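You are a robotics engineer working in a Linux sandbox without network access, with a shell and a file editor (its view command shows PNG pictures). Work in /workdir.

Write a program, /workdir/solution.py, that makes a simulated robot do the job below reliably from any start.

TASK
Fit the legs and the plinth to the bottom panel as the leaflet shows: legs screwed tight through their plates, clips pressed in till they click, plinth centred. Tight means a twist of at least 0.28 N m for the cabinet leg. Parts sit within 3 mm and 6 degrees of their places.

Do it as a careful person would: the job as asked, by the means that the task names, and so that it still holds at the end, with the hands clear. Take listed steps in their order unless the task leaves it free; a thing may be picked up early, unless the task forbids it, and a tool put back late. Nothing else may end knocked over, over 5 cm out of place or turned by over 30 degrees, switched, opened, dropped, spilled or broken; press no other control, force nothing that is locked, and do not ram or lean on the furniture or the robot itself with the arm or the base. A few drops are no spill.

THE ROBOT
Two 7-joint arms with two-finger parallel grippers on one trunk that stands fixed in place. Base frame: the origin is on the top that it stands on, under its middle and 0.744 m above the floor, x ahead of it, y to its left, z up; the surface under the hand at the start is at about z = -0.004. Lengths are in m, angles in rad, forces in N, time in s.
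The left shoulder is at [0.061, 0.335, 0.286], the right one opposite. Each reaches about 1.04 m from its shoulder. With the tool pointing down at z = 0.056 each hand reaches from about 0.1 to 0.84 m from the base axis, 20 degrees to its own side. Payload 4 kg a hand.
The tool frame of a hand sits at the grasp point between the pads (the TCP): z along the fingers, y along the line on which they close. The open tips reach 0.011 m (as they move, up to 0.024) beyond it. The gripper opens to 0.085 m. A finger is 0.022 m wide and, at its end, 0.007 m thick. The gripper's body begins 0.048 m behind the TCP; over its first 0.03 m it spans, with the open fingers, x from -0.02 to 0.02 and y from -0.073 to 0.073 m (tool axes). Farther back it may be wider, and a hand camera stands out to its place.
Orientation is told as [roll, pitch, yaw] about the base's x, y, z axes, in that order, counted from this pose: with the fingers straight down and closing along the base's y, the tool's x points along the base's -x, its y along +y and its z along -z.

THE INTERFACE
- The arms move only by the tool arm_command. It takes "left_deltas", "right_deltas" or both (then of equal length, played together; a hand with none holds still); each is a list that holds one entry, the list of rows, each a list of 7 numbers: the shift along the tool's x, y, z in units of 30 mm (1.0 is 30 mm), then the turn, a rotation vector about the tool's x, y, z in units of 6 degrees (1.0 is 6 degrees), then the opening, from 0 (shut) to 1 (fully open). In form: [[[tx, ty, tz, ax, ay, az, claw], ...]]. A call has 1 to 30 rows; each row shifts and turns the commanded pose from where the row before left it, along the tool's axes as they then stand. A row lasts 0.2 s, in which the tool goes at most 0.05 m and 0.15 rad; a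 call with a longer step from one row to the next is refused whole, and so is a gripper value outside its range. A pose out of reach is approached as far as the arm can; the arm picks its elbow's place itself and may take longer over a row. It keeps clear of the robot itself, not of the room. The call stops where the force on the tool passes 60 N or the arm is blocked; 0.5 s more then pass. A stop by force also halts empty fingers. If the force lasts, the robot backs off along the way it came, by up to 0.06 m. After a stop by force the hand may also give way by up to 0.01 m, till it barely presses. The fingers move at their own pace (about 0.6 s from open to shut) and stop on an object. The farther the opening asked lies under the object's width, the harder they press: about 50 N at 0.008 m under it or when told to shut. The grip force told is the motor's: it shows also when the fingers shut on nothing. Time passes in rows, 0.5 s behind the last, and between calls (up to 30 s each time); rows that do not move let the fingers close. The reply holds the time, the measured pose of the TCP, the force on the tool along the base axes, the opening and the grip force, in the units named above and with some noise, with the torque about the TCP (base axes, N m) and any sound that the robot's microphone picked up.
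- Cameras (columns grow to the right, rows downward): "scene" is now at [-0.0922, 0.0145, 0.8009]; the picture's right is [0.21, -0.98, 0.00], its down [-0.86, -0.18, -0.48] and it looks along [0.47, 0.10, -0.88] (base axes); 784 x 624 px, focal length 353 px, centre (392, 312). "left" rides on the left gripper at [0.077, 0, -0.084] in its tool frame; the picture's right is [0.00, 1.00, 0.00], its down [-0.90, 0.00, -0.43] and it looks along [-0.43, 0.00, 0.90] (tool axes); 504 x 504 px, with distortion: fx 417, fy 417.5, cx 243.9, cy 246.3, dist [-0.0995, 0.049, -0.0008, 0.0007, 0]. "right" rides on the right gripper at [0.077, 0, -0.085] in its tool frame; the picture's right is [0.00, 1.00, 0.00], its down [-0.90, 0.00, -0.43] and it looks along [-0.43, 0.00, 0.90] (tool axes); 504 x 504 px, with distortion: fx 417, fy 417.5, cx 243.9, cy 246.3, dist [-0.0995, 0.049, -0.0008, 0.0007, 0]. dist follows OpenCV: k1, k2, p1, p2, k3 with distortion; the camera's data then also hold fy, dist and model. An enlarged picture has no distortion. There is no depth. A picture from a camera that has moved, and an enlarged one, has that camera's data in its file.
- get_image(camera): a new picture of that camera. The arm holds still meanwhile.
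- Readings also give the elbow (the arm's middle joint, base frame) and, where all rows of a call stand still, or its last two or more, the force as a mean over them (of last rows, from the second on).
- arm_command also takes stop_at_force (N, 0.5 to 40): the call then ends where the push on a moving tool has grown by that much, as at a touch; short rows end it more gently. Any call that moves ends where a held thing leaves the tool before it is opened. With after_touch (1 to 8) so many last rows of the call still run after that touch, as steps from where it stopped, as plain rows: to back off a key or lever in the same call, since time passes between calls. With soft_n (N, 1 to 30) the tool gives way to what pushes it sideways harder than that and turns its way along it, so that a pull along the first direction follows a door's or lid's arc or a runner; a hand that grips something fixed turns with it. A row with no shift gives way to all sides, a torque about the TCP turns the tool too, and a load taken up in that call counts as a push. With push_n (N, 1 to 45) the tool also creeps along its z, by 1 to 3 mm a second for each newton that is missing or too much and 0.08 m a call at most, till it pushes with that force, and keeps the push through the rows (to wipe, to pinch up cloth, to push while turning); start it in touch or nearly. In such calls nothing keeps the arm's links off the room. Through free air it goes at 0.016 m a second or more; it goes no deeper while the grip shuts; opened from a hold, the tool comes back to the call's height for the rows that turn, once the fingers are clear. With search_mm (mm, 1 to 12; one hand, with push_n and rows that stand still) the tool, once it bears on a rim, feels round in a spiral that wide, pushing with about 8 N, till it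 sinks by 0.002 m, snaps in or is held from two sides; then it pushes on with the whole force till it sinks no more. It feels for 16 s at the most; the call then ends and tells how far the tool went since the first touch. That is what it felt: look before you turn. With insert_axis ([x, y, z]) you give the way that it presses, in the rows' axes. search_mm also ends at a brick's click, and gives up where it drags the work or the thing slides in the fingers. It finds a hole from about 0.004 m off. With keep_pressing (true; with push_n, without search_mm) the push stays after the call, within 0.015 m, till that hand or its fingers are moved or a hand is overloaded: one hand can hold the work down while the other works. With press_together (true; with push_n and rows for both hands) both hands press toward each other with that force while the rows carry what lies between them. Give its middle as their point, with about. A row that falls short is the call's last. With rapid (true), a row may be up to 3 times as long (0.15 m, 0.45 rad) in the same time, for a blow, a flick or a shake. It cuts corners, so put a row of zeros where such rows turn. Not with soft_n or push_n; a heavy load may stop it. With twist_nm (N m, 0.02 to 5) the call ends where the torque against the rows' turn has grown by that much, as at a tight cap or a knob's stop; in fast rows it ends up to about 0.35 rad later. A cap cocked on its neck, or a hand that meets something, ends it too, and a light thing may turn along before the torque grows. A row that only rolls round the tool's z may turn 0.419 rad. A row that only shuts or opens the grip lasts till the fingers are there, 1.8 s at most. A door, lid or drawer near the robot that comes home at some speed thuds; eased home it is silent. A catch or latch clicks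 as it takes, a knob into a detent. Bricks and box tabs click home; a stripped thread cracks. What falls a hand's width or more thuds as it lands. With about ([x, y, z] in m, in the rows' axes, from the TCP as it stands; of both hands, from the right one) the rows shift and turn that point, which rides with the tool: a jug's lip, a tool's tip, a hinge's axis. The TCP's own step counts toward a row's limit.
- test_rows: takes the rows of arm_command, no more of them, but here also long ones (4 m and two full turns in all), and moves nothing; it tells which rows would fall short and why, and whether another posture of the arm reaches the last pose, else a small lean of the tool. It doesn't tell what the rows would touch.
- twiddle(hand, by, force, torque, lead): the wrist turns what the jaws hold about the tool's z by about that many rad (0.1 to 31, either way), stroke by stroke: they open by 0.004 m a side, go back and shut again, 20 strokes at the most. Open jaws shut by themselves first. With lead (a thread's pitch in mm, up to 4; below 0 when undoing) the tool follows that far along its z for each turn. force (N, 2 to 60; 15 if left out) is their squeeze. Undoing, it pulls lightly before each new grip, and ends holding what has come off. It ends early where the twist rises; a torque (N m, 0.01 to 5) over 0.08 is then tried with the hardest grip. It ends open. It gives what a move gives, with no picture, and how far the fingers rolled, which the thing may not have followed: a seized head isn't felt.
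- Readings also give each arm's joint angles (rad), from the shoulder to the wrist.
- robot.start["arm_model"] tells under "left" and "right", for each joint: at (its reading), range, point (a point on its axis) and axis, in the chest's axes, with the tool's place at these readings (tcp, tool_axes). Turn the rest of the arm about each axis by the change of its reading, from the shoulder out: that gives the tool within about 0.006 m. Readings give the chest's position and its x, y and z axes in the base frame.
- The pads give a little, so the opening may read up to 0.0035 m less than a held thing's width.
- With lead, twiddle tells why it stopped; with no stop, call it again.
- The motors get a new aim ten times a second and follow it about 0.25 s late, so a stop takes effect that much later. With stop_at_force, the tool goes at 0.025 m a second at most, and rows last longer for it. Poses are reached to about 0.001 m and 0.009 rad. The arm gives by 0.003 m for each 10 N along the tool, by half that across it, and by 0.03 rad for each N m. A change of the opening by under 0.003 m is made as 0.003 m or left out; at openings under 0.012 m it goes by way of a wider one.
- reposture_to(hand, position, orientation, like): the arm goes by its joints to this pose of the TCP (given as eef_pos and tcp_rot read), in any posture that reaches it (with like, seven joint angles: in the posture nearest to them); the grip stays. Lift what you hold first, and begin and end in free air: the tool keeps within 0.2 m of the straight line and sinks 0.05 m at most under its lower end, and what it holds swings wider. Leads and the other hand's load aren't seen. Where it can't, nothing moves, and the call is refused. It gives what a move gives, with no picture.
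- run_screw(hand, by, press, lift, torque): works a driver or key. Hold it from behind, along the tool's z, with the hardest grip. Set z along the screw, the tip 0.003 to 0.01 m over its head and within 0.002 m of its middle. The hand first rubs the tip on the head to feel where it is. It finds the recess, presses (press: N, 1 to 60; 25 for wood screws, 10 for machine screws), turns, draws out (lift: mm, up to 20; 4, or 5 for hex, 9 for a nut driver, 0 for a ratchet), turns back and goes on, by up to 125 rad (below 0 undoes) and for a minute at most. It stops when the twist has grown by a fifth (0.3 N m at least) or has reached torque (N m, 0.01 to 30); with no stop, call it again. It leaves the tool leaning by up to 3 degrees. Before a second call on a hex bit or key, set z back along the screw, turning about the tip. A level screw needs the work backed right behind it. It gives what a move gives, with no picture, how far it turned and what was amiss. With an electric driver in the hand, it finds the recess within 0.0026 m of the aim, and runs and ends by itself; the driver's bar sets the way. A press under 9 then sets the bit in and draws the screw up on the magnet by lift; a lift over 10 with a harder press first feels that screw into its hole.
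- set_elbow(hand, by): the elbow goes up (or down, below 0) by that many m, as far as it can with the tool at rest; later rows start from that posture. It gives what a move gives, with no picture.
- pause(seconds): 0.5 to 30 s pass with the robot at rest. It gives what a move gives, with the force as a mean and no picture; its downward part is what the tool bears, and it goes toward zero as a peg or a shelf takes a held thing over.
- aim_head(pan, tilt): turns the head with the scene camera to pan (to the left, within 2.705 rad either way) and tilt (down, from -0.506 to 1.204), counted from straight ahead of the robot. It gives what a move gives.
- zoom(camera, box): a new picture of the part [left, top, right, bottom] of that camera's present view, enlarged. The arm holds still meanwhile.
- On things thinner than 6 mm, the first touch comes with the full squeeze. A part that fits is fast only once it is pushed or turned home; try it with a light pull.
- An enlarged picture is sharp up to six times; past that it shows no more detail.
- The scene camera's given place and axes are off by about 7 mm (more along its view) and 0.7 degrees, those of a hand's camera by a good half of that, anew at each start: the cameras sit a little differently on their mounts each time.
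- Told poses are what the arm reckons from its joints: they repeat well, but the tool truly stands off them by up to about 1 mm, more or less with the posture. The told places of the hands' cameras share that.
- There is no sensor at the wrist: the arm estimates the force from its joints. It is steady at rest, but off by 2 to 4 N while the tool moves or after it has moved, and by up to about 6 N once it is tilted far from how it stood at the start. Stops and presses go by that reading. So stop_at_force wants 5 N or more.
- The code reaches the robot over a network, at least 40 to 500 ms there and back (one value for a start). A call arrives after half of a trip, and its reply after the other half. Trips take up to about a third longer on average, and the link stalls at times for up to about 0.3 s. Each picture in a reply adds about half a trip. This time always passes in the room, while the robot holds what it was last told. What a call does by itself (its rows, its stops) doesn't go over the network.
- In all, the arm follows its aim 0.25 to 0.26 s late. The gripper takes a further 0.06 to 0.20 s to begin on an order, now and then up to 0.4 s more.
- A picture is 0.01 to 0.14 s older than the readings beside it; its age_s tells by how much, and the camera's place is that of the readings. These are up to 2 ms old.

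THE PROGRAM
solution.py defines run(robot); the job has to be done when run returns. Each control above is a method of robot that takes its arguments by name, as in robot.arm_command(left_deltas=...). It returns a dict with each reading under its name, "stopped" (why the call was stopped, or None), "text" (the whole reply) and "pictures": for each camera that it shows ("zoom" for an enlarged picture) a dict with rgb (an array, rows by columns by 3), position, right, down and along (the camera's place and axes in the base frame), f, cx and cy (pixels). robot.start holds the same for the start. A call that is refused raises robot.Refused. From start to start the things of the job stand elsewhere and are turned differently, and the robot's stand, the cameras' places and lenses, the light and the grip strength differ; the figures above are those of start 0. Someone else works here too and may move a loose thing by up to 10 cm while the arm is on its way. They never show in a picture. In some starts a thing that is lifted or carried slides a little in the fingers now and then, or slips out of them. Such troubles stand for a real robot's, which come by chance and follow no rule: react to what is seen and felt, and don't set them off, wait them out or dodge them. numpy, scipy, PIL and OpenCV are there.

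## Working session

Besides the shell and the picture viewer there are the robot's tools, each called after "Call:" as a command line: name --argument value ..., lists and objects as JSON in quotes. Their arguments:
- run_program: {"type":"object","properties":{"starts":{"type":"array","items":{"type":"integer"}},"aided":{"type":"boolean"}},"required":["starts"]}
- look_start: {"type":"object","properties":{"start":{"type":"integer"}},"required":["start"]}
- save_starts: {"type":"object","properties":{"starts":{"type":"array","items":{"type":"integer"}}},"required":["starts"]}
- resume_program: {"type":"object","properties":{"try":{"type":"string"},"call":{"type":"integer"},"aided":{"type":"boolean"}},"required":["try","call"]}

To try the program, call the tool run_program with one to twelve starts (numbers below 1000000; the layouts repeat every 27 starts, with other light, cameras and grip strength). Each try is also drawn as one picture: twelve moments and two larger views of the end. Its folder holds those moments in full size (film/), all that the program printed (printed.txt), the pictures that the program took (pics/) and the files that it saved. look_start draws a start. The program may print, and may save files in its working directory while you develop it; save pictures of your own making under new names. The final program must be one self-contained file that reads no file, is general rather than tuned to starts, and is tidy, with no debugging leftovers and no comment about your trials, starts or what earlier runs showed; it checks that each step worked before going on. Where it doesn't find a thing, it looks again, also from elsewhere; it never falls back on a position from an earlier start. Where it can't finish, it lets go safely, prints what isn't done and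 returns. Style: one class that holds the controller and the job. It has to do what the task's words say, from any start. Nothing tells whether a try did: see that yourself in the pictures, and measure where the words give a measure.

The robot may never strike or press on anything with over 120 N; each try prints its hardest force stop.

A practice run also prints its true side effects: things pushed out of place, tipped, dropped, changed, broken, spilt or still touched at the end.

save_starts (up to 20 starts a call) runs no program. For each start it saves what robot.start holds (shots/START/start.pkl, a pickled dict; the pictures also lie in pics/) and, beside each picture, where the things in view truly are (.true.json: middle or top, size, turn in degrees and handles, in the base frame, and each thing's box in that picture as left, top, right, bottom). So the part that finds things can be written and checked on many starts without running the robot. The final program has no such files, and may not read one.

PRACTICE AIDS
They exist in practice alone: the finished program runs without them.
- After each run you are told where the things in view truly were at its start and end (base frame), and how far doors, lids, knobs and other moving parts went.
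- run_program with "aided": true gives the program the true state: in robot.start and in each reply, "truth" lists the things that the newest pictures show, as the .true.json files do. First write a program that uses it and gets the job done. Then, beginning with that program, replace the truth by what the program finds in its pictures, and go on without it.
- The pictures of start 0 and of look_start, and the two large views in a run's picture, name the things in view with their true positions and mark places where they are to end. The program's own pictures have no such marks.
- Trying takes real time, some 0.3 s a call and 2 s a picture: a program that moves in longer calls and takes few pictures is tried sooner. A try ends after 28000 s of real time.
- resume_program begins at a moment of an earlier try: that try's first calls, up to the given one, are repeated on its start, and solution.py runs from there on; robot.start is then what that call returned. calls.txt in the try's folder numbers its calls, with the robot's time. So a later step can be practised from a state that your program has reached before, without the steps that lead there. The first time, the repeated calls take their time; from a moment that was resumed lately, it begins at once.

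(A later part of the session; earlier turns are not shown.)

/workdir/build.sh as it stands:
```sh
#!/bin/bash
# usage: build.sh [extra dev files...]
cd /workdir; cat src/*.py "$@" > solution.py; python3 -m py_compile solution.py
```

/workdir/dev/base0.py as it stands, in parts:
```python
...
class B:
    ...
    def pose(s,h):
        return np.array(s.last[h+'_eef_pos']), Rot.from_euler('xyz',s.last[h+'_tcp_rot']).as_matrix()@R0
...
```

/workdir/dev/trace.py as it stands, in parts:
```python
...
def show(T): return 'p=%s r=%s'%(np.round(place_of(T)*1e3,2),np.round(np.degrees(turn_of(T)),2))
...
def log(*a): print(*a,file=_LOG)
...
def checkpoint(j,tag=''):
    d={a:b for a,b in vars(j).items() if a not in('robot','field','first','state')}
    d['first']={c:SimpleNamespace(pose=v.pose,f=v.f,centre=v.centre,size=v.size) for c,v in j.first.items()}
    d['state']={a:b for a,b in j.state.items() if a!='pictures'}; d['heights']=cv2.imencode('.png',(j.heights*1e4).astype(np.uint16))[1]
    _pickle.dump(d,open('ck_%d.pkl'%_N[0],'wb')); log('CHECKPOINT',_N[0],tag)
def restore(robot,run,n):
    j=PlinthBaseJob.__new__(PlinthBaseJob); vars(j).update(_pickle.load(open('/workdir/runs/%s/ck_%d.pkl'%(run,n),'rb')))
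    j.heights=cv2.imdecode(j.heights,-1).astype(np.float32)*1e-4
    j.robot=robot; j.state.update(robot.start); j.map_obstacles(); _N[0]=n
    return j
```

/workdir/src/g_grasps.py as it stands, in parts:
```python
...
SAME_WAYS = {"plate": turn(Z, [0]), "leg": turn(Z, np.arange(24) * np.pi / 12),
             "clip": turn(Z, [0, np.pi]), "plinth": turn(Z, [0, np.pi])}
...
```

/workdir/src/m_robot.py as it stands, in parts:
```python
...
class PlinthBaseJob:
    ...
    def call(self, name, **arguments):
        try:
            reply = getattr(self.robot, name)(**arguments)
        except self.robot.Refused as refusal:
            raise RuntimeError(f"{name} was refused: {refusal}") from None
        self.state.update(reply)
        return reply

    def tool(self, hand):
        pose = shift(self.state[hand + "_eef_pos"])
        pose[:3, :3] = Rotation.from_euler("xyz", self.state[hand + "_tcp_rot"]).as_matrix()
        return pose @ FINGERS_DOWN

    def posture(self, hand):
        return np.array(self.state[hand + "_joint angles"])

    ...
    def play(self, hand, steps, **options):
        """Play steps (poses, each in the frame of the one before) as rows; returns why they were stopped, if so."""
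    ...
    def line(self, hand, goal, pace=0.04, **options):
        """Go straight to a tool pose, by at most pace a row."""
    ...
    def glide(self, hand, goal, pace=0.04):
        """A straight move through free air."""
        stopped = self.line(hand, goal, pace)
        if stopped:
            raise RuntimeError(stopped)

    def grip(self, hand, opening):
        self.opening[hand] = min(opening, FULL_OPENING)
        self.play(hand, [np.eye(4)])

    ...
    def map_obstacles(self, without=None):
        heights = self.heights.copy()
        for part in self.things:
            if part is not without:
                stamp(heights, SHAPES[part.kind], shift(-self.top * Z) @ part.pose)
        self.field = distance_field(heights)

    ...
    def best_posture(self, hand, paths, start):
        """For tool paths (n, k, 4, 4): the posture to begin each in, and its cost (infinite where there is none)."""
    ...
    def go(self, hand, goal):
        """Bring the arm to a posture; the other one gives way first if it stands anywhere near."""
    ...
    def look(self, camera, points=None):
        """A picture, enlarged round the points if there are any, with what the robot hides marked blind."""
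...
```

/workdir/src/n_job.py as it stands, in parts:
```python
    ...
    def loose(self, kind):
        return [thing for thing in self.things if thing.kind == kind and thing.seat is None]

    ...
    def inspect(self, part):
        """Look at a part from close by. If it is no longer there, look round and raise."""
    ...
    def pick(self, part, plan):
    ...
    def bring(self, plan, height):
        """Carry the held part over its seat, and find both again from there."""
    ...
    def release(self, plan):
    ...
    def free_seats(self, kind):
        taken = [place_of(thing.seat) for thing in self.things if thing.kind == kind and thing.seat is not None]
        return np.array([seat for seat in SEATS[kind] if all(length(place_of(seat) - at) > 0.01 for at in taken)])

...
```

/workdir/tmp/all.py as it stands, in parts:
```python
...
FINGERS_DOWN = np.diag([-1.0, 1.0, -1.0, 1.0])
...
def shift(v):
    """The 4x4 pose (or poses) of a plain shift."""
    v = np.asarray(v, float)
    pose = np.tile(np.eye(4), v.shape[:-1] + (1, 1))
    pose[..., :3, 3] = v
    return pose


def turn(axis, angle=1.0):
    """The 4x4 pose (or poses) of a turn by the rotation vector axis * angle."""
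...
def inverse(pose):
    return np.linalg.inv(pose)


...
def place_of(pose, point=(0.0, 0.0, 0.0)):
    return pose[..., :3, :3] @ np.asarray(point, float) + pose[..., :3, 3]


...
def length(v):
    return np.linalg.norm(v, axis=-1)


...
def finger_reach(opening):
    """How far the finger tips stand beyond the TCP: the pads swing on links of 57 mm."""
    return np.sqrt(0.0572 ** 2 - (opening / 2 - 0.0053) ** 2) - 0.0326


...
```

```bash
cd /workdir && grep -v "^   view" runs/013_start2/trace.txt | sed -n '/CHECKPOINT/,$p' | head -50 | cut -c1-250; grep -v "^   " runs/013_start2/trace.txt | tail -32;  grep -v "^   " runs/013_start23/trace.txt | grep -v "^>" | tail -42
```

```text
CHECKPOINT 60 plate
> inspect ('plate', array([0.396, 0.15 , 0.011]))
> scan [0.397 0.141 0.017] 0.25
   #61 t=73.2(+3.5) real 64(+1.6) reposture r p [0.3579, 0.1422, 0.1623] F [0.5, 0.6, -0.6] T [0.04, 0.04, 0.03] w 0.0852 0.1 dq 0.76 off 0.02 q [ 1.18  0.63 -0.02  1.53  0.46  0.9  -1.47]  
   #63 t=74.1(+0.9) real 65(+0.5) arm_comma r p [0.3744, 0.1114, 0.1605] F [0.0, 0.9, -0.4] T [-0.04, 0.0, 0.1] w 0.0852 0.0   
   #65 t=75.2(+1.1) real 66(+0.6) arm_comma r p [0.3883, 0.1608, 0.1591] F [-0.6, 0.8, 0.0] T [-0.06, -0.19, 0.07] w 0.0852 0.0   
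seen plate p=[393.38 150.47  12.38] r=[  0.5    0.73 -82.34] 0.7494229102827301 1.212080838749527 moved [-2.4508  0.1176  1.1743]
plan left 0.5296817933163374 p=[-3.72  0.   32.62] r=[-23.49   0.   178.46]
> pick ('plate', array([0.393, 0.15 , 0.012])) 
   #67 t=78.2(+3.0) real 70(+1.2) arm_comma l p [0.1112, 0.5027, 0.4036] F [-1.8, -3.0, 0.3] T [0.54, -0.3, -0.02] w 0.0484 0.0   
> make_room right 
   #68 t=81.2(+3.0) real 71(+1.6) reposture r p [0.5205, -0.0134, 0.4968] F [0.0, 1.4, -0.4] T [-0.22, -0.01, -0.08] w 0.0852 0.0 dq 0.77 off 0.04 q [ 0.62  0.44  0.04  0.71 -0.02  1.69 -1.39]  
   #69 t=86.3(+5.1) real 74(+2.4) reposture l p [0.3934, 0.1524, 0.1199] F [-1.2, 0.0, 1.1] T [0.12, -0.27, 0.18] w 0.0484 0.1 dq 1.52 off 0.04 q [ 0.27  0.39 -0.04  2.14 -0.41  0.56  1.48]  
   #71 t=87.4(+1.1) real 75(+0.5) arm_comma l p [0.3926, 0.1546, 0.0748] F [-1.7, -1.1, 0.5] T [0.08, -0.29, 0.11] w 0.0484 0.1   
before grasp p=[1.15 1.22 0.41] r=[ 0.14 -1.07  1.35] 0.7024558870889445
   #73 t=89.4(+2.0) real 76(+1.0) arm_comma l p [0.3948, 0.1533, 0.0459] F [-0.8, -2.5, 1.5] T [0.45, -0.17, 0.14] w 0.0484 0.0 {'stop_at_force': 10}  
   #74 t=90.9(+1.5) real 78(+1.2) arm_comma l p [0.3948, 0.1535, 0.046] F [-0.7, -2.4, 1.7] T [0.45, -0.14, 0.14] w 0.034 44.0   
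   #75 t=92.5(+1.6) real 79(+1.4) arm_comma l p [0.3949, 0.1532, 0.1262] F [-1.6, -0.7, -0.2] T [0.06, -0.2, 0.16] w 0.034 43.9   
in hand p=[ 0.18 -0.12  0.4 ] r=[-0.55  0.47 -0.14] 0.6663491761787442
> make_room right 
   #77 t=94.8(+2.3) real 81(+1.7) reposture r p [0.5743, -0.1105, 0.4962] F [-0.5, 0.8, -0.8] T [0.0, -0.02, 0.06] w 0.0852 0.0 dq 0.22 off 0.03 q [ 0.42  0.44  0.03  0.71 -0.01  1.69 -1.39]  
   #78 t=96.4(+1.6) real 83(+1.5) reposture l p [0.4763, -0.0311, 0.2088] F [0.6, -0.7, 0.4] T [0.12, -0.19, 0.18] w 0.034 44.0 dq 0.34 off 0.03 q [ 0.56  0.38 -0.13  1.92 -0.14  0.3   1.18]  
   #79 t=98.9(+2.5) real 85(+2.0) reposture l p [0.2717, -0.2822, 0.1235] F [-1.3, -1.5, 0.9] T [0.24, -0.16, 0.16] w 0.034 43.8 dq 0.68 off 0.01 q [ 1.15  0.82 -0.01  1.24 -0.22  0.89  0.86]  
in hand p=[-0.01  0.02 -0.09] r=[-0.14 -0.   -0.01] 0.6386760050121438
panel p=[-1.89 -1.54 -0.49] r=[-0.    0.   -0.11] 0.8971497070657596
   #82 t=101.0(+2.1) real 88(+1.4) arm_comma l p [0.2736, -0.2834, 0.063] F [-0.5, -1.4, 0.3] T [0.33, -0.25, 0.12] w 0.034 43.7   
panel p=[ 0.    0.22 -0.23] r=[ 0. -0. -0.] 0.8499335276927537
   #84 t=104.1(+3.1) real 91(+2.7) arm_comma l p [0.2732, -0.2834, 0.0479] F [-0.6, -0.9, 4.7] T [0.43, -0.38, 0.26] w 0.034 44.7 {'stop_at_force': 8}  
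SHORT [ 0.1484  0.2319 -0.2496] None
   #85 t=105.1(+1.0) real 92(+0.8) arm_comma l p [0.2727, -0.283, 0.0458] F [-0.9, -1.4, 0.7] T [0.25, -0.29, 0.13] w 0.0408 0.1   
   #86 t=107.2(+2.1) real 93(+1.3) arm_comma l p [0.2708, -0.283, 0.1212] F [-0.8, -1.1, 1.0] T [0.29, -0.05, 0.04] w 0.0408 0.1   
CHECKPOINT 86 plate
> inspect ('plate', array([0.202, 0.285, 0.002]))
> scan [0.21  0.289 0.009] 0.25
   #87 t=111.3(+4.1) real 95(+2.0) reposture l p [0.5777, 0.2471, 0.1481] F [-0.6, -1.1, -0.2] T [0.27, -0.33, 0.1] w 0.0408 0.1 dq 1.10 off 0.04 q [ 0.14  0.53  0.    1.72 -0.04  0.67  1.95]  
   #88 t=113.8(+2.5) real 97(+1.4) reposture l p [0.2585, 0.3216, 0.1469] F [-1.8, -1.0, 0.8] T [0.25, -0.31, -0.07] w 0.0408 0.1 dq 0.55 off 0.01 q [-0.29  0.36 -0.01  2.19 -0.23  1.06  2.5 ]  
   #89 t=115.2(+1.4) real 97(+0.6) arm_comma l p [0.2594, 0.3209, 0.1467] F [-2.0, -1.2, 0.8] T [0.28, -0.34, 0.05] w 0.0852 0.1   
   #91 t=116.2(+1.0) real 98(+0.5) arm_comma l p [0.2241, 0.3214, 0.1528] F [-3.2, -0.7, 0.5] T [0.21, -0.61, 0.13] w 0.0852 0.1   
   #93 t=117.3(+1.1) real 99(+0.6) arm_comma l p [0.2594, 0.2855, 0.1441] F [-2.8, -1.7, 1.1] T [0.53, -0.52, -0.06] w 0.0852 0.0   
seen plate p=[201.78 283.76   6.39] r=[-0.18 -1.03 19.42] 0.7147847128672264 1.1898795975012444 moved [ 0.2166 -1.6981  3.8083]
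plan right 0.7589513572689581 p=[ 0.96 -3.6  32.62] r=[  9.81  12.79 -74.55]
> pick ('plate', array([0.202, 0.284, 0.008])) 
   #95 t=121.7(+4.4) real 105(+1.9) arm_comma r p [0.5744, -0.1106, 0.496] F [-0.7, 0.5, -1.0] T [0.04, -0.05, 0.1] w 0.0484 0.1   
> make_room left 
   #96 t=123.8(+2.1) real 106(+1.1) reposture l p [0.3318, 0.4437, 0.3863] F [-1.4, -1.5, -1.1] T [0.13, -0.53, 0.19] w 0.0852 0.0 dq 0.51 off 0.06 q [-0.34 -0.15  0.05  1.75  0.    1.4   2.42]  
   #97 t=131.8(+8.0) real 110(+4.1) reposture r p [0.2007, 0.2812, 0.1156] F [0.1, 0.1, -0.5] T [0.02, -0.09, 0.05] w 0.0484 0.1 dq 2.45 off 0.01 q [ 1.24  0.81 -0.01  1.3  -0.24  0.88  1.06]  
   #99 t=133.1(+1.3) real 111(+0.6) arm_comma r p [0.2033, 0.2805, 0.0709] F [-0.2, 0.5, -0.1] T [-0.02, -0.06, 0.09] w 0.0484 0.2   
before grasp p=[-0.72 -0.59 -1.14] r=[0.32 1.21 0.13] 0.6824410659463017
   #101 t=136.0(+2.9) real 113(+1.4) arm_comma r p [0.204, 0.2792, 0.0398] F [0.4, 1.0, 1.7] T [-0.25, -0.01, 0.14] w 0.0484 0.0 {'stop_at_force': 10}  
   #102 t=137.5(+1.5) real 114(+1.2) arm_comma r p [0.204, 0.2792, 0.0399] F [0.4, 0.9, 1.7] T [-0.27, 0.0, 0.15] w 0.0328 43.8   
in hand p=[-0.21  0.95  1.05] r=[-0.51 -0.1  -0.81] 0.5013109138834698
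in hand p=[0.06 0.04 0.01] r=[-0.03 -0.34  0.08] 0.4916362430676973
panel p=[-0.43  0.11  1.01] r=[-0.    0.    0.13] 0.9507775767067207
panel p=[-0.09  0.04  0.06] r=[-0.    0.    0.04] 0.8933636406802064
SHORT [-0.4502 -0.1544 -0.9957] None
CHECKPOINT 112 plate
> inspect ('plate', array([0.15 , 0.061, 0.005]))
> scan [0.14  0.061 0.011] 0.25
seen plate p=[150.11  59.79   5.37] r=[ -0.38  -0.02 174.8 ] 0.7694286927128565 1.2323443814659845 moved [ 0.7772 -0.8164  0.7548]
plan right 0.30205296589706354 p=[-3.23 -1.86 32.62] r=[  19.6     5.25 -148.89]
> pick ('plate', array([0.15 , 0.06 , 0.009])) 
before grasp p=[ 0.45 -0.25 -2.25] r=[-0.18 -0.21  0.92] 0.7306794626602341
in hand p=[0.97 0.49 0.8 ] r=[-0.07 -0.04 -0.08] 0.5015200046863859
in hand p=[-0.05  0.02 -0.06] r=[-0.01  0.13  0.88] 0.5149921045847093
panel p=[-0.35  0.46 -0.52] r=[-0.    0.   -0.05] 0.9512840973763977
panel p=[ 0.01  0.06 -0.03] r=[-0.  0.  0.] 0.9431403678732702
SHORT [ 0.7773 -0.4089 -0.5888] stopped in row 12 (right hand): the force on the tool changed by as much as was asked; the commanded pose now lies on the row's line, as far along as the tool got
CHECKPOINT 136 plate
> inspect ('plate', array([ 0.558, -0.024,  0.005]))
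> scan [ 0.568 -0.022  0.01 ] 0.25
seen plate p=[555.63 -24.71   6.79] r=[ 0.05 -0.43 -0.84] 0.7913359067919528 1.2370802722456729 moved [-2.4169 -3.0836  2.3621]
plan left 0.6628813080525385 p=[-1.86  6.95 32.23] r=[-27.41  21.03 102.29]
> pick ('plate', array([ 0.556, -0.025,  0.008])) 
> make_room right 
before grasp p=[ 0.52  1.03 -1.28] r=[ 0.48  0.86 -0.94] 0.4741082179562113
in hand p=[ 0.19 -0.65 -1.16] r=[-1.12  0.25 -0.01] 0.6363769015212256
> make_room right 
in hand p=[ 0.05  0.03 -0.19] r=[ 0.32 -0.22 -0.03] 0.6676473305751947
panel p=[ 0.38 -0.52 -0.15] r=[-0.   -0.   -0.03] 0.9902373100267884
panel p=[ 0.53 -0.22  1.76] r=[ 0. -0.  0.] 0.9620115271848797
SHORT [-0.3686 -0.7063 -2.4864] None
CHECKPOINT 163 legs
FAIL scan no clear way for the left arm
panel p=[-0.35 -0.3  -0.58] r=[0.   0.   0.06] 0.7868847883112683
CHECKPOINT 77 plate
seen plate p=[740.19 226.02   6.57] r=[ 10.74  -7.6  154.68] 0.7935815230164193 1.21826989205214 moved [-0.3428  0.291  -0.3192]
plan left 0.7744482641768458 p=[ 3.6  -0.96 32.62] r=[  1.96  14.91 -14.91]
before grasp p=[ 0.31 -0.2  -1.92] r=[ 0.18  1.16 -0.07] 0.6580633760227879
in hand p=[-0.11  0.09  0.66] r=[ 0.1  -0.5   0.49] 0.6437500292897221
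in hand p=[0.02 0.03 0.01] r=[-0.18  0.08 -0.02] 0.5662518499279627
panel p=[ 0.21 -0.01 -0.64] r=[ 0.    0.   -0.01] 0.9029413051345111
panel p=[-0.01 -0.01  0.1 ] r=[ 0.  0. -0.] 0.9398302403014767
SHORT [ 0.1739 -0.2763 -1.3304] None
CHECKPOINT 101 plate
seen plate p=[892.61 258.96   5.9 ] r=[-0.11  0.48 19.96] 0.6926444739841182 1.1139258117221553 moved [-0.4187  0.8266 -0.3278]
plan left 0.653194144057899 p=[-7.2   0.   32.23] r=[-46.59   0.   173.87]
before grasp p=[-0.13 -0.09 -1.37] r=[ 0.49  0.51 -0.37] 0.6551138257628942
in hand p=[ 0.76 -0.09 -0.31] r=[-0.51 -0.6  -0.15] 0.6958686730077298
in hand p=[ 0.01 -0.02 -0.07] r=[-0.07 -0.02 -0.03] 0.7187663454563026
panel p=[-0.4   0.35 -0.16] r=[0.   0.   0.15] 0.8579364346533545
panel p=[ 0.2  -0.16  0.36] r=[ 0.   -0.   -0.02] 0.8371845995507329
SHORT [ 0.3925  0.211  -1.4027] None
CHECKPOINT 126 plate
seen plate p=[515.57 589.8    5.67] r=[ 0.36  0.31 17.05] 0.6810454459671612 1.1385115714554424 moved [ 0.1511  0.2833 -0.7875]
plan left 0.2660974404549639 p=[-0.96 -3.6  32.62] r=[  13.73   10.54 -104.32]
before grasp p=[ 0.03 -0.24 -1.88] r=[-0.42 -0.19  0.16] 0.6299905158190261
in hand p=[-0.28 -0.44  0.74] r=[0.11 0.61 0.09] 0.4952127126806467
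in hand p=[-0.05  0.04  0.45] r=[-0.1   0.67  0.26] 0.4587508086280115
panel p=[-0.68 -0.11  0.13] r=[ 0.    0.   -0.02] 0.8647779909641187
panel p=[ 0.04 -0.05 -0.03] r=[0.   0.   0.03] 0.8528171666349963
SHORT [ 0.4005  0.4711 -0.2111] None
CHECKPOINT 150 plate
seen plate p=[653.9  339.92  11.5 ] r=[  -0.17    0.63 -145.28] 0.729254050633278 1.1075213090389635 moved [0.4474 0.1242 1.6772]
plan left 0.2965954436732091 p=[ 1.86  3.23 32.62] r=[-7.85 13.6  59.64]
before grasp p=[0.12 0.01 0.12] r=[ 0.56  0.25 -0.29] 0.7166779803759565
in hand p=[-0.15 -0.44  1.45] r=[-0.18 -0.33 -2.43] 0.5887701612337353
in hand p=[ 0.03 -0.01 -0.02] r=[ 0.01 -0.28 -0.58] 0.5659852276031933
panel p=[-0.45  0.01 -0.17] r=[ 0.  -0.  -0.1] 0.9043458897193631
panel p=[ 0.18 -0.08 -0.05] r=[-0.   -0.    0.01] 0.8544235902524371
SHORT [-0.2685  0.861   5.2417] stopped in row 9 (left hand): the force on the tool changed by as much as was asked; the commanded pose now lies on the row's line, as far along as the tool got
CHECKPOINT 174 legs
```

View /workdir/runs/013_start2/film.png

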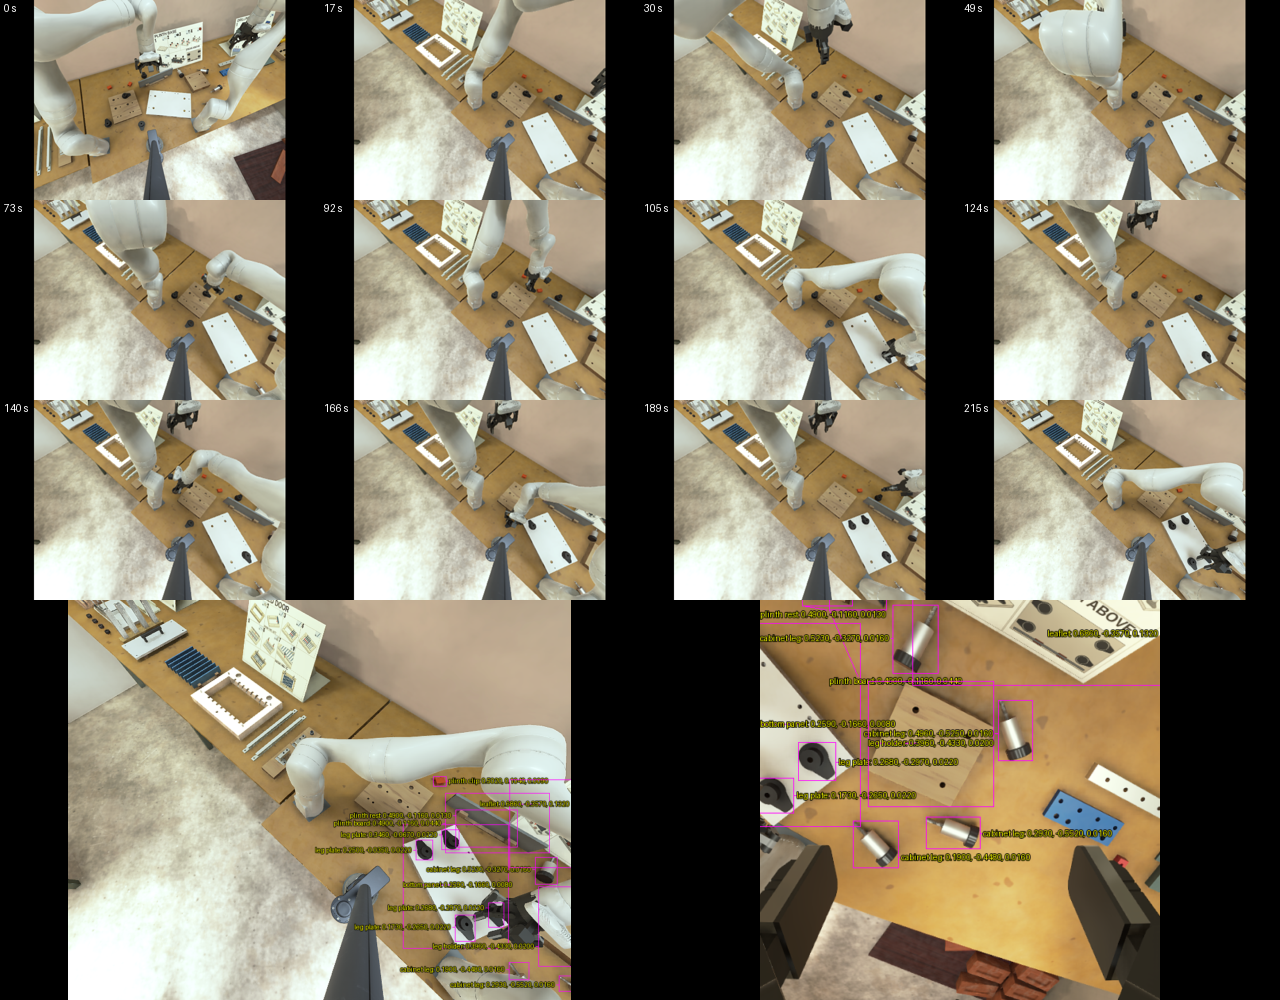

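```bash
cd /workdir && cat > dev/e5.py <<'E'
def descend(j,hand,goal,f=8):
    s=j.line(hand,shift(-0.003*Z)@goal,0.0015,stop_at_force=f)
    log('SHORT',(place_of(j.tool(hand))-place_of(goal))*1e3,s)
def truth(j,hand,*names):
    j.look(hand)
    for t in j.state['truth']:
        if any(n in t['name'] for n in names) and length(np.array(t['centre'])-place_of(j.panel.pose))<0.17: log('TRUTH',t)
def run(robot):
    j=restore(robot,'013_start2',163)
    for k in range(2):
        checkpoint(j,'leg')
        p=max(j.loose('leg'),key=lambda p:p.merit)
        while True:
            j.inspect(p)
            plan=j.plan(p,j.free_seats('leg')); log('plan',plan.hand,plan.cost,show(plan.grasp@FINGERS_DOWN)); h=plan.hand
            j.pick(p,plan)
            if plan.seat is not None: break
            j.map_obstacles(); j.go(h,plan.above); goal=plan.goal@inverse(j.held[h].pose); j.glide(h,shift(0.01*Z)@goal,0.015); descend(j,h,goal,6)
            p=j.release(plan)
        goal=j.bring(plan,0.04); descend(j,h,goal)
        p=j.release(plan); p.seat=plan.seat; truth(j,h,'cabinet','panel')
        checkpoint(j,'stands')
        j.map_obstacles(p)
        tools=shift(place_of(p.pose,0.057*Z)+(finger_reach(0.0414)-0.009)*Z)@SAME_WAYS['leg']@FINGERS_DOWN
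        tools[:,:2,3]=place_of(j.panel.pose@plan.seat)[:2]
        q,c=j.best_posture(h,np.stack([shift(0.05*Z)@tools,tools],1),j.posture(h)); i=c.argmin()
        j.grip(h,0.055); j.map_obstacles(); j.go(h,q[i]); j.look(h); j.line(h,tools[i],0.005,stop_at_force=8); j.look(h)
        checkpoint(j,'over')
        for n in range(3):
            r=j.call('twiddle',hand=h,by=12 if k==0 else 31,lead=1.25,torque=0.4); log(r['text'][:700]); truth(j,h,'cabinet','panel')
        j.glide(h,shift(0.07*Z)@j.tool(h))
    checkpoint(j,'legs')
E
./build.sh dev/trace.py dev/e5.py
```

```text
(no output)
```

Call:
resume_program --try "013_start2" --call 163 --aided true

```text
start 2: the program ran to its end; ended at 465 s after 76 calls; force stops 0; side effects: none; picture: runs/014_start2/film.png
truly, at the start (base frame, m): bottom panel middle [0.259, -0.166, 0.008], turned 71.0 degrees; leg plate middle [0.21, 0.286, 0.014], turned 20.0 degrees; leg plate middle [0.396, 0.139, 0.02], turned -81.0 degrees; leg plate middle [0.139, 0.06, 0.014], turned 176.0 degrees; leg plate middle [0.565, -0.025, 0.014], turned -1.0 degrees; plinth board middle [0.49, -0.116, 0.044], turned -75.0 degrees; cabinet leg middle [0.523, -0.327, 0.016], turned 29.0 degrees; cabinet leg middle [0.19, -0.448, 0.016], turned -4.0 degrees; cabinet leg middle [0.293, -0.552, 0.016], turned 134.0 degrees; cabinet leg middle [0.496, -0.525, 0.016], turned -30.0 degrees; plinth clip middle [0.508, 0.267, 0.009], turned -69.0 degrees; plinth clip middle [0.502, 0.104, 0.009], turned -32.0 degrees; plinth rest middle [0.49, -0.116, 0.013], turned -75.0 degrees; bush plate middle [0.448, -0.754, 0.006], turned -81.0 degrees; leg holder middle [0.396, -0.433, 0.02], turned -81.0 degrees; jig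 fence middle [0.54, -0.795, 0.007], turned -81.0 degrees
truly, at the end (base frame, m): bottom panel middle [0.187, -0.143, 0.008], turned 34.0 degrees; leg plate middle [0.26, -0.034, 0.021], turned 34.0 degrees; leg plate middle [0.114, -0.253, 0.022], turned -146.0 degrees; leg plate middle [0.316, -0.118, 0.022], turned 34.0 degrees; leg plate middle [0.058, -0.17, 0.022], turned -146.0 degrees; plinth board middle [0.491, -0.116, 0.044], turned -76.0 degrees; cabinet leg middle [0.252, -0.04, 0.051], turned -66.0 degrees; cabinet leg middle [0.19, -0.448, 0.016], turned -4.0 degrees; cabinet leg middle [0.392, -0.109, 0.02], turned -53.0 degrees; plinth clip middle [0.508, 0.267, 0.009], turned -69.0 degrees; plinth clip middle [0.502, 0.104, 0.009], turned -32.0 degrees; plinth rest middle [0.491, -0.115, 0.013], turned -76.0 degrees; plate holder middle [0.316, 0.161, 0.007], turned -81.0 degrees; leg holder middle [0.396, -0.433, 0.02], turned -81.0 degrees; leaflet middle [0.686, -0.357, 0.132], turned -81.0 degrees
```

```bash
cd /workdir && grep -v "^   view\|reposture\|^left_\|^right_\|^clock" runs/014_start2/trace.txt | sed 's/real [0-9]*([+0-9.]*) //; s/arm_comma //' | head -75 | cut -c1-330; ls runs/014_start2/pics | head -30 | tr '\n' ' '
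```

```text
CHECKPOINT 163 leg
> inspect ('leg', array([ 0.541, -0.325,  0.013]))
> scan [ 0.525 -0.327  0.014] 0.25
> make_room left 
   #167 t=222.2(+0.9) r p [0.5409, -0.359, 0.1583] F [0.1, 0.5, -0.1] T [-0.04, -0.09, -0.06] w 0.0852 0.2   
   #169 t=223.3(+1.1) r p [0.505, -0.3248, 0.1567] F [-0.3, 1.0, -1.0] T [-0.03, -0.21, -0.07] w 0.0852 0.1   
seen leg p=[ 537.85 -326.17   14.65] r=[ 111.07   -3.   -127.31] 0.5754355543231456 0.8899790399646251 moved [-2.9975 -0.34    2.4563]
plan left 1.5482680588750146 p=[-10.33   0.    65.67] r=[  0. -50.   0.]
> pick ('leg', array([ 0.538, -0.326,  0.017])) 
   #171 t=225.8(+2.5) l p [0.5206, 0.0131, 0.4962] F [-1.4, -1.1, 1.2] T [0.23, -0.17, 0.17] w 0.0556 0.1   
> make_room right 
   #175 t=241.7(+1.1) l p [0.4733, -0.3226, 0.0655] F [1.2, -1.3, 0.7] T [0.25, -0.01, 0.15] w 0.0556 0.1   
before grasp p=[ 1.53 -1.57 -1.37] r=[0.08 1.45 0.87] 0.6252021546635143
   #177 t=243.8(+2.1) l p [0.4743, -0.3285, 0.0319] F [0.5, -1.6, 0.6] T [0.17, -0.02, 0.27] w 0.0556 0.1 {'stop_at_force': 10}  
   #178 t=245.5(+1.7) l p [0.4739, -0.3287, 0.0324] F [0.5, -1.2, 0.3] T [0.32, -0.18, 0.34] w 0.0412 43.7   
   #179 t=246.9(+1.4) l p [0.4743, -0.3282, 0.1115] F [0.5, -0.7, -1.2] T [0.09, -0.11, 0.32] w 0.0412 43.7   
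in hand p=[-0.59  0.37 -0.73] r=[ 0.39  0.36 -0.07] 0.6906551611425864
in hand p=[-0.03 -0.07  0.  ] r=[-0.01 -0.21 -0.  ] 0.7330285042206452
panel p=[ 0.03 -0.6  -0.63] r=[-0.   -0.   -0.01] 0.9935254422072892
   #185 t=255.1(+1.5) l p [0.2583, -0.0441, 0.1436] F [-3.5, -1.1, 0.1] T [0.18, -0.42, -0.15] w 0.0412 44.2   
panel p=[ 0.22  2.91 -2.78] r=[-0.   -0.    0.01] 0.9914621173745415
   #187 t=261.8(+6.7) l p [0.2582, -0.0439, 0.1058] F [-3.9, -1.7, 1.0] T [0.29, -0.35, -0.02] w 0.0412 43.7 {'stop_at_force': 8} STOP stopped in row 30 (left hand): the force on the tool changed by as much as was asked; the commanded pose now lies on the row's line, as far along as the tool got {'stopped in row 30 (left hand)':
SHORT [ 1.7926 -0.6592  4.8054] stopped in row 30 (left hand): the force on the tool changed by as much as was asked; the commanded pose now lies on the row's line, as far along as the tool got
   #188 t=262.8(+1.0) l p [0.2574, -0.0446, 0.1058] F [-4.0, -1.6, 0.2] T [0.09, -0.36, -0.06] w 0.048 0.0   
   #189 t=264.2(+1.4) l p [0.2578, -0.0447, 0.1813] F [-3.5, -2.0, -0.2] T [0.23, -0.12, -0.33] w 0.048 0.0   
TRUTH {'name': 'bottom panel', 'centre': [0.259, -0.166, 0.008], 'size': [0.32, 0.2, 0.016], 'yaw': 71.0, 'tilt': 0, 'foot_top_z': [0.0, 0.016]}
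TRUTH {'name': 'cabinet leg', 'centre': [0.248, -0.043, 0.055], 'size': [0.042, 0.042, 0.096], 'yaw': -14.0, 'tilt': 0, 'foot_top_z': [0.007, 0.103]}
CHECKPOINT 190 stands
   #191 t=265.6(+1.4) l p [0.2578, -0.0446, 0.1807] F [-3.5, -1.9, -0.2] T [0.27, -0.22, -0.22] w 0.0552 0.1   
   #194 t=271.8(+2.9) l p [0.2471, -0.0421, 0.109] F [-1.3, -0.1, 0.5] T [0.06, -0.36, 0.28] w 0.0552 0.1 {'stop_at_force': 8}  
CHECKPOINT 195 over
   #196 t=321.4(+49.6) twiddle l p [0.2479, -0.0428, 0.1076] F [-2.0, -1.5, -0.5] T [0.32, -0.3, 0.1] w 0.0616 0.0 {'by': 12, 'lead': 1.25, 'torque': 0.4}  {'fingers rolled': 12.008, 'strokes': 5}
chest position:
TRUTH {'name': 'bottom panel', 'centre': [0.259, -0.165, 0.008], 'size': [0.32, 0.2, 0.016], 'yaw': 71.0, 'tilt': 0, 'foot_top_z': [0.0, 0.016]}
TRUTH {'name': 'cabinet leg', 'centre': [0.248, -0.043, 0.053], 'size': [0.042, 0.042, 0.096], 'yaw': 19.0, 'tilt': 0, 'foot_top_z': [0.005, 0.101]}
   #198 t=374.3(+52.9) twiddle l p [0.2486, -0.0427, 0.1064] F [-1.5, -1.0, -0.4] T [0.02, -0.3, -0.01] w 0.062 0.1 {'by': 12, 'lead': 1.25, 'torque': 0.4} STOP the twist at the wrist rose to the torque asked for {'fingers rolled': 7.645, 'strokes': 5}
chest position: [-0.
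TRUTH {'name': 'bottom panel', 'centre': [0.189, -0.148, 0.008], 'size': [0.32, 0.2, 0.016], 'yaw': 37.0, 'tilt': 0, 'foot_top_z': [0.0, 0.016]}
TRUTH {'name': 'cabinet leg', 'centre': [0.248, -0.041, 0.051], 'size': [0.042, 0.042, 0.096], 'yaw': -58.0, 'tilt': 0, 'foot_top_z': [0.003, 0.099]}
   #200 t=386.6(+12.3) twiddle l p [0.2504, -0.0426, 0.1069] F [-1.6, -0.9, -0.7] T [0.2, -0.35, 0.13] w 0.0612 0.2 {'by': 12, 'lead': 1.25, 'torque': 0.4} STOP the twist at the wrist rose to the torque asked for {'fingers rolled': 0.035, 'strokes': 2}
chest position: [-0
TRUTH {'name': 'bottom panel', 'centre': [0.187, -0.143, 0.008], 'size': [0.32, 0.2, 0.016], 'yaw': 34.0, 'tilt': 0, 'foot_top_z': [0.0, 0.016]}
TRUTH {'name': 'cabinet leg', 'centre': [0.253, -0.039, 0.051], 'size': [0.042, 0.042, 0.096], 'yaw': -66.0, 'tilt': 0, 'foot_top_z': [0.003, 0.099]}
   #202 t=387.7(+1.1) l p [0.2503, -0.0424, 0.1772] F [-1.8, -0.5, 0.0] T [0.13, -0.4, -0.02] w 0.0552 0.1   
CHECKPOINT 202 leg
> inspect ('leg', array([ 0.29 , -0.535,  0.014]))
> scan [ 0.295 -0.551  0.015] 0.25
   #205 t=391.2(+0.9) r p [0.2922, -0.5863, 0.1588] F [-1.1, 1.2, 0.4] T [-0.18, -0.12, -0.06] w 0.0852 0.1   
   #207 t=392.4(+1.2) r p [0.2793, -0.5384, 0.1575] F [0.0, 0.4, -0.6] T [0.07, -0.13, 0.05] w 0.0852 0.1   
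seen leg p=[ 287.4  -536.49   13.68] r=[ 57.46  67.05 -56.59] 0.6061656678920503 0.8776605631118531 moved [-3.2394 -1.1344  0.0924]
plan right 0.9344485326573617 p=[-8.67  0.   67.33] r=[  0. -40.   0.]
> pick ('leg', array([ 0.287, -0.536,  0.014])) 
   #209 t=394.7(+2.3) r p [0.2792, -0.5389, 0.157] F [0.1, 0.5, -0.6] T [0.02, -0.14, 0.02] w 0.0552 0.1   
   #212 t=399.0(+1.3) r p [0.3033, -0.6002, 0.0594] F [-0.2, 0.0, -0.3] T [-0.09, -0.14, 0.06] w 0.0552 0.1   
before grasp p=[-0.48  0.76  1.08] r=[-0.08 -0.36  0.37] 0.41614929340523715
   #214 t=400.9(+1.9) r p [0.3054, -0.6018, 0.0317] F [-0.3, 1.0, -0.2] T [-0.16, -0.11, 0.1] w 0.0552 0.1 {'stop_at_force': 10}  
   #215 t=402.6(+1.7) r p [0.3055, -0.6018, 0.0317] F [-0.4, 1.0, -0.3] T [-0.15, -0.11, 0.09] w 0.0416 43.5   
   #216 t=404.2(+1.6) r p [0.3046, -0.6006, 0.1123] F [-0.6, -0.6, -1.4] T [0.05, -0.17, -0.17] w 0.0416 43.7   
in hand p=[ 0.54 -0.13 -1.2 ] r=[-0.2   0.   -0.03] 0.5034304454510645
> make_room left 
in hand p=[-0.21 -0.01  0.03] r=[ 0.08  0.13 -0.14] 0.6374441327198511
panel p=[ 0.25 -1.24  1.01] r=[0.   0.   0.63] 0.09307071005194958
   #222 t=418.1(+1.5) r p [0.342, -0.0647, 0.1444] F [-0.1, -0.5, -1.1] T [0.06, -0.05, 0.24] w 0.0416 43.9   
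panel p=[ 0.49 -0.64  0.19] r=[0.   0.   0.22] 0.06279422462184142
   #224 t=424.7(+6.6) r p [0.3425, -0.0633, 0.1015] F [0.3, 0.2, -1.3] T [-0.06, 0.16, 0.13] w 0.0416 43.4 {'stop_at_force': 8}  
SHORT [ 0.0901  0.5073 -2.8026] None
   #225 t=425.6(+0.9) r p [0.3425, -0.0633, 0.1016] F [0.1, 0.3, -0.9] T [-0.13, 0.09, 0.13] w 0.0484 0.0   
   #226 t=427.0(+1.4) r p [0.3414, -0.0628, 0.1767] F [1.3, -0.5, -0.3] T [0.14, 0.25, -0.23] w 0.0484 0.1   
TRUTH {'name': 'bottom panel', 'centre': [0.187, -0.143, 0.008], 'size': [0.32, 0.2, 0.016], 'yaw': 34.0, 'tilt': 0, 'foot_top_z': [0.0, 0.016]}
TRUTH {'name': 'cabinet leg', 'centre': [0.253, -0.039, 0.051], 'size': [0.042, 0.042, 0.096], 'yaw': -66.0, 'tilt': 0, 'foot_top_z': [0.003, 0.099]}
TRUTH {'name': 'cabinet leg', 'centre': [0.342, -0.073, 0.048], 'size': [0.042, 0.042, 0.096], 'yaw': 93.0, 'tilt': 0, 'foot_top_z': [0.0, 0.096]}
CHECKPOINT 227 stands
   #228 t=428.2(+1.2) r p [0.3414, -0.0627, 0.1767] F [1.4, -0.4, -0.5] T [0.11, 0.24, -0.24] w 0.0552 0.0   
   #231 t=434.3(+2.9) r p [0.3428, -0.0735, 0.1026] F [-0.4, -0.3, 0.2] T [0.09, -0.13, 0.2] w 0.0552 0.0 {'stop_at_force': 8}  
CHECKPOINT 232 over
194_zoom.json 194_zoom.png 196_zoom.json 196_zoom.png 198_zoom.json 198_zoom.png 204_zoom.json 204_zoom.png 206_zoom.json 206_zoom.png 210_zoom.json 210_zoom.png 214_zoom.json 214_zoom.png 215_zoom.json 215_zoom.png 217_zoom.json 217_zoom.png 221_zoom.json 221_zoom.png 225_zoom.json 225_zoom.png 227_zoom.json 227_zoom.png 230_zoom.json 230_zoom.png 233_zoom.json 233_zoom.png 235_zoom.json 235_zoom.png 
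```

```bash
cd /workdir && grep -n twiddle runs/014_start2/calls.txt; cat > dev/e6.py <<'E'
def truth(j,hand,*names):
    j.look(hand)
    for t in j.state['truth']:
        if any(n in t['name'] for n in names) and length(np.array(t['centre'])-place_of(j.panel.pose))<0.17: log('TRUTH',t['name'],t['centre'],t['yaw'],t['tilt'])
def run(robot):
    j=restore(robot,'014_start2',195); h='left'
    log(j.arm[h].low,j.arm[h].high,j.posture(h))
    r=j.call('twiddle',hand=h,by=31,lead=1.25); log(r['text'][-700:]); truth(j,h,'cabinet','panel'); log(j.posture(h))
    checkpoint(j,'snug')
    j.opening[h]=0.055; j.play(h,[turn(Z,-0.3)]*4)
    j.grip(h,0); j.play(h,[np.eye(4)]*5,push_n=25)
    for k in range(24):
        j.play(h,[turn(Z,0.02)]*(2 if k<12 else 6),push_n=25); log(j.posture(h)[6])
        if k%3==2: truth(j,h,'cabinet','panel')
E
./build.sh dev/trace.py dev/e6.py
```

```text
196:196 321.4 s twiddle
198:198 374.3 s twiddle
200:200 386.6 s twiddle
233:233 459.5 s twiddle
235:235 461.7 s twiddle
237:237 463.9 s twiddle
```

Call:
resume_program --try "014_start2" --call 195 --aided true

```text
start 2: the program ran to its end; ended at 375 s after 37 calls; force stops 0; side effects: pl leg0 is still touched; picture: runs/015_start2/film.png
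truly, at the start (base frame, m): bottom panel middle [0.259, -0.166, 0.008], turned 71.0 degrees; leg plate middle [0.21, 0.286, 0.014], turned 20.0 degrees; leg plate middle [0.396, 0.139, 0.02], turned -81.0 degrees; leg plate middle [0.139, 0.06, 0.014], turned 176.0 degrees; leg plate middle [0.565, -0.025, 0.014], turned -1.0 degrees; plinth board middle [0.49, -0.116, 0.044], turned -75.0 degrees; cabinet leg middle [0.523, -0.327, 0.016], turned 29.0 degrees; cabinet leg middle [0.19, -0.448, 0.016], turned -4.0 degrees; cabinet leg middle [0.293, -0.552, 0.016], turned 134.0 degrees; cabinet leg middle [0.496, -0.525, 0.016], turned -30.0 degrees; plinth clip middle [0.508, 0.267, 0.009], turned -69.0 degrees; plinth clip middle [0.502, 0.104, 0.009], turned -32.0 degrees; plinth rest middle [0.49, -0.116, 0.013], turned -75.0 degrees; bush plate middle [0.448, -0.754, 0.006], turned -81.0 degrees; leg holder middle [0.396, -0.433, 0.02], turned -81.0 degrees; jig fence middle [0.54, -0.795, 0.007], turned -81.0 degrees
truly, at the end (base frame, m): bottom panel middle [0.259, -0.163, 0.008], turned 71.0 degrees; leg plate middle [0.25, -0.033, 0.022], turned 71.0 degrees; leg plate middle [0.267, -0.295, 0.022], turned -109.0 degrees; leg plate middle [0.345, -0.064, 0.022], turned 71.0 degrees; leg plate middle [0.172, -0.263, 0.022], turned -109.0 degrees; plinth board middle [0.49, -0.116, 0.044], turned -75.0 degrees; cabinet leg middle [0.247, -0.041, 0.052], turned 24.0 degrees; cabinet leg middle [0.19, -0.448, 0.016], turned -4.0 degrees; cabinet leg middle [0.293, -0.552, 0.016], turned 134.0 degrees; cabinet leg middle [0.496, -0.525, 0.016], turned -30.0 degrees; plinth clip middle [0.502, 0.104, 0.009], turned -32.0 degrees; plate holder middle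 [0.316, 0.161, 0.007], turned -81.0 degrees; plinth rest middle [0.49, -0.116, 0.013], turned -75.0 degrees; leg holder middle [0.396, -0.433, 0.02], turned -81.0 degrees
```

```bash
cd /workdir && cat > tr.sh <<'E'
#!/bin/bash
# compact trace
grep -v "^   view\|reposture\|^left_\|^right_\|^clock\|^chest\|^head\|make_room\|^> scan" /workdir/runs/$1*/trace.txt | sed 's/real [0-9]*([+0-9.]*) //; s/arm_comma //; s/STOP stopped in row \([0-9]*\) ([a-z ]*): \(.\{30\}\).*/STOP \1 \2/' | cut -c1-${2:-260}
E
chmod +x tr.sh; ./tr.sh 015
```

```text
[-3.0543 -2.1991 -3.0543  0.0349 -3.0543 -2.042  -3.0543] [3.0543 2.1991 3.0543 2.5307 3.0543 2.042  3.0543] [ 1.087  0.515 -0.019  1.895  0.012  0.733 -0.07 ]
   #196 t=336.6(+64.7) twiddle l p [0.2471, -0.041, 0.1067] F [-1.5, -1.6, 0.5] T [0.43, -0.38, 0.09] w 0.0616 0.0 {'by': 31, 'lead': 1.25}  {'fingers rolled': 16.406, 'strokes': 6}
59, 0.5]
fingers rolled: 16.406
strokes: 6
TRUTH bottom panel [0.258, -0.162, 0.008] 71.0 0
TRUTH cabinet leg [0.247, -0.04, 0.052] 124.0 0
[ 0.382  0.871 -1.185  1.892  0.944  1.058  2.932]
CHECKPOINT 197 snug
   #198 t=338.4(+1.8) l p [0.2471, -0.0416, 0.1061] F [-2.0, -0.6, 1.3] T [0.01, -0.46, -0.16] w 0.0556 0.1   
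   #199 t=340.1(+1.7) l p [0.2472, -0.0413, 0.1061] F [-2.3, -1.0, 1.7] T [0.14, -0.4, 0.15] w 0.042 43.8   
   #200 t=341.7(+1.6) l p [0.2472, -0.0413, 0.106] F [-5.0, 5.1, 25.4] T [0.34, -0.36, 0.18] w 0.042 43.9 {'push_n': 25}  
   #201 t=342.7(+1.0) l p [0.2471, -0.0414, 0.1059] F [-5.3, 4.5, 25.3] T [0.54, -0.45, 0.12] w 0.042 43.8 {'push_n': 25}  
2.416
   #202 t=343.7(+1.0) l p [0.2472, -0.0415, 0.1058] F [-5.2, 4.0, 22.6] T [0.6, -0.49, 0.17] w 0.042 43.8 {'push_n': 25}  
2.447
   #203 t=344.8(+1.1) l p [0.247, -0.0417, 0.1055] F [-5.8, 4.9, 24.5] T [0.65, -0.53, 0.03] w 0.042 43.9 {'push_n': 25}  
2.475
TRUTH bottom panel [0.258, -0.163, 0.008] 72.0 0
TRUTH cabinet leg [0.246, -0.041, 0.052] 117.0 0
   #205 t=345.9(+1.1) l p [0.2471, -0.0418, 0.1054] F [-6.1, 5.0, 24.4] T [0.56, -0.39, 0.07] w 0.042 43.2 {'push_n': 25}  
2.508
   #206 t=346.9(+1.0) l p [0.2471, -0.0418, 0.1052] F [-6.2, 5.6, 24.6] T [0.24, -0.47, 0.1] w 0.042 43.3 {'push_n': 25}  
2.531
   #207 t=347.9(+1.0) l p [0.2471, -0.0419, 0.105] F [-6.3, 5.6, 24.3] T [0.51, -0.69, -0.17] w 0.042 43.5 {'push_n': 25}  
2.566
TRUTH bottom panel [0.258, -0.163, 0.008] 72.0 0
TRUTH cabinet leg [0.246, -0.041, 0.052] 110.0 0
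   #209 t=349.0(+1.1) l p [0.2472, -0.0419, 0.1051] F [-6.3, 6.1, 24.6] T [0.09, -0.5, 0.05] w 0.042 43.3 {'push_n': 25}  
2.592
   #210 t=350.0(+1.0) l p [0.2472, -0.042, 0.1048] F [-6.4, 6.7, 26.9] T [0.33, -0.64, 0.14] w 0.042 43.7 {'push_n': 25}  
2.623
   #211 t=351.0(+1.0) l p [0.2472, -0.0421, 0.1047] F [-4.8, 4.8, 24.3] T [0.45, -0.48, 0.13] w 0.042 43.4 {'push_n': 25}  
2.653
TRUTH bottom panel [0.258, -0.163, 0.008] 72.0 0
TRUTH cabinet leg [0.246, -0.041, 0.052] 103.0 0
   #213 t=352.1(+1.1) l p [0.2472, -0.0421, 0.1046] F [-4.3, 4.9, 23.9] T [0.29, -0.49, 0.0] w 0.042 43.8 {'push_n': 25}  
2.686
   #214 t=353.1(+1.0) l p [0.247, -0.0423, 0.1041] F [-4.0, 4.7, 24.0] T [0.27, -0.41, -0.07] w 0.042 43.3 {'push_n': 25}  
2.712
   #215 t=354.2(+1.1) l p [0.247, -0.0423, 0.1039] F [-3.8, 4.9, 26.0] T [0.28, -0.38, 0.23] w 0.042 42.7 {'push_n': 25}  
2.752
TRUTH bottom panel [0.258, -0.163, 0.008] 72.0 0
TRUTH cabinet leg [0.246, -0.041, 0.052] 96.0 0
   #217 t=356.1(+1.9) l p [0.2469, -0.0424, 0.1028] F [-3.9, 3.2, 22.8] T [0.24, -0.18, 0.17] w 0.042 43.2 {'push_n': 25}  
2.836
   #218 t=358.1(+2.0) l p [0.2466, -0.0425, 0.1025] F [-4.3, 3.7, 25.1] T [0.4, -0.19, 0.1] w 0.042 42.4 {'push_n': 25}  
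2.925
   #219 t=359.9(+1.8) l p [0.2465, -0.0426, 0.1024] F [-3.8, 3.3, 24.3] T [0.48, -0.25, 0.04] w 0.042 41.9 {'push_n': 25}  
3.019
TRUTH bottom panel [0.258, -0.163, 0.008] 72.0 0
TRUTH cabinet leg [0.246, -0.041, 0.052] 75.0 0
   #221 t=361.8(+1.9) l p [0.2463, -0.0428, 0.102] F [-5.2, 4.6, 24.7] T [0.31, -0.21, 0.06] w 0.042 42.6 {'push_n': 25}  
3.087
   #222 t=363.6(+1.8) l p [0.2463, -0.0429, 0.1015] F [-5.3, 4.1, 24.8] T [0.28, -0.23, 0.36] w 0.0416 42.4 {'push_n': 25}  
3.089
   #223 t=365.4(+1.8) l p [0.2461, -0.0429, 0.1013] F [-5.7, 2.8, 22.4] T [0.16, -0.37, 0.11] w 0.0416 42.3 {'push_n': 25}  
3.087
TRUTH bottom panel [0.258, -0.163, 0.008] 71.0 0
TRUTH cabinet leg [0.246, -0.041, 0.052] 54.0 0
   #225 t=367.3(+1.9) l p [0.2459, -0.0429, 0.1011] F [-4.8, 2.0, 23.1] T [0.56, -0.02, 0.02] w 0.0416 42.5 {'push_n': 25}  
3.093
   #226 t=369.1(+1.8) l p [0.2456, -0.043, 0.1008] F [-5.6, 2.8, 24.3] T [0.12, -0.3, -0.02] w 0.0416 41.7 {'push_n': 25}  
3.093
   #227 t=370.9(+1.8) l p [0.2453, -0.0429, 0.1006] F [-6.1, 1.6, 23.4] T [0.38, -0.29, -0.04] w 0.0416 42.2 {'push_n': 25}  
3.089
TRUTH bottom panel [0.258, -0.163, 0.008] 71.0 0
TRUTH cabinet leg [0.246, -0.041, 0.052] 33.0 0
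   #229 t=372.8(+1.9) l p [0.2456, -0.0429, 0.1003] F [-7.2, 1.9, 23.6] T [0.23, -0.34, 0.09] w 0.0416 41.9 {'push_n': 25}  
3.082
   #230 t=373.8(+1.0) l p [0.2463, -0.0425, 0.1001] F [-5.8, -2.3, 23.0] T [0.38, -0.45, 0.25] w 0.0416 42.4 {'push_n': 25}  
3.061
   #231 t=374.6(+0.8) l p [0.2463, -0.0424, 0.1001] F [-4.3, -7.0, 20.2] T [0.35, -0.44, 0.22] w 0.0416 41.7 {'push_n': 25}  
3.061
TRUTH bottom panel [0.259, -0.163, 0.008] 71.0 0
TRUTH cabinet leg [0.247, -0.041, 0.052] 24.0 0
```

```bash
cd /workdir && python3 - <<'E'
s=open('dev/e6.py').read()
s=s[:s.index('def run')]+'''def run(robot):
    j=restore(robot,'015_start2',197); h='left'
    j.opening[h]=0.055; j.play(h,[turn(Z,-0.4)]*11); log(j.posture(h))
    r=j.call('twiddle',hand=h,by=31,lead=1.25); log(r['text'].replace('\\n',' | ')[:300]); truth(j,h,'cabinet','panel'); log(j.posture(h))
    checkpoint(j,'snug')
    j.play(h,[turn(Z,-(j.posture(h)[6]+1.5)/10)]*10)
    j.grip(h,0); j.play(h,[np.eye(4)]*5,push_n=25)
    for k in range(20):
        j.play(h,[turn(Z,0.02)]*(2 if k<10 else 6)+[np.eye(4)]*4,push_n=25); log(j.posture(h)[6],j.state[h+'_tcp_rot'])
        if k%2==1: truth(j,h,'cabinet','panel')
'''
open('dev/e6.py','w').write(s)
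E
./build.sh dev/trace.py dev/e6.py
```

```text
(no output)
```

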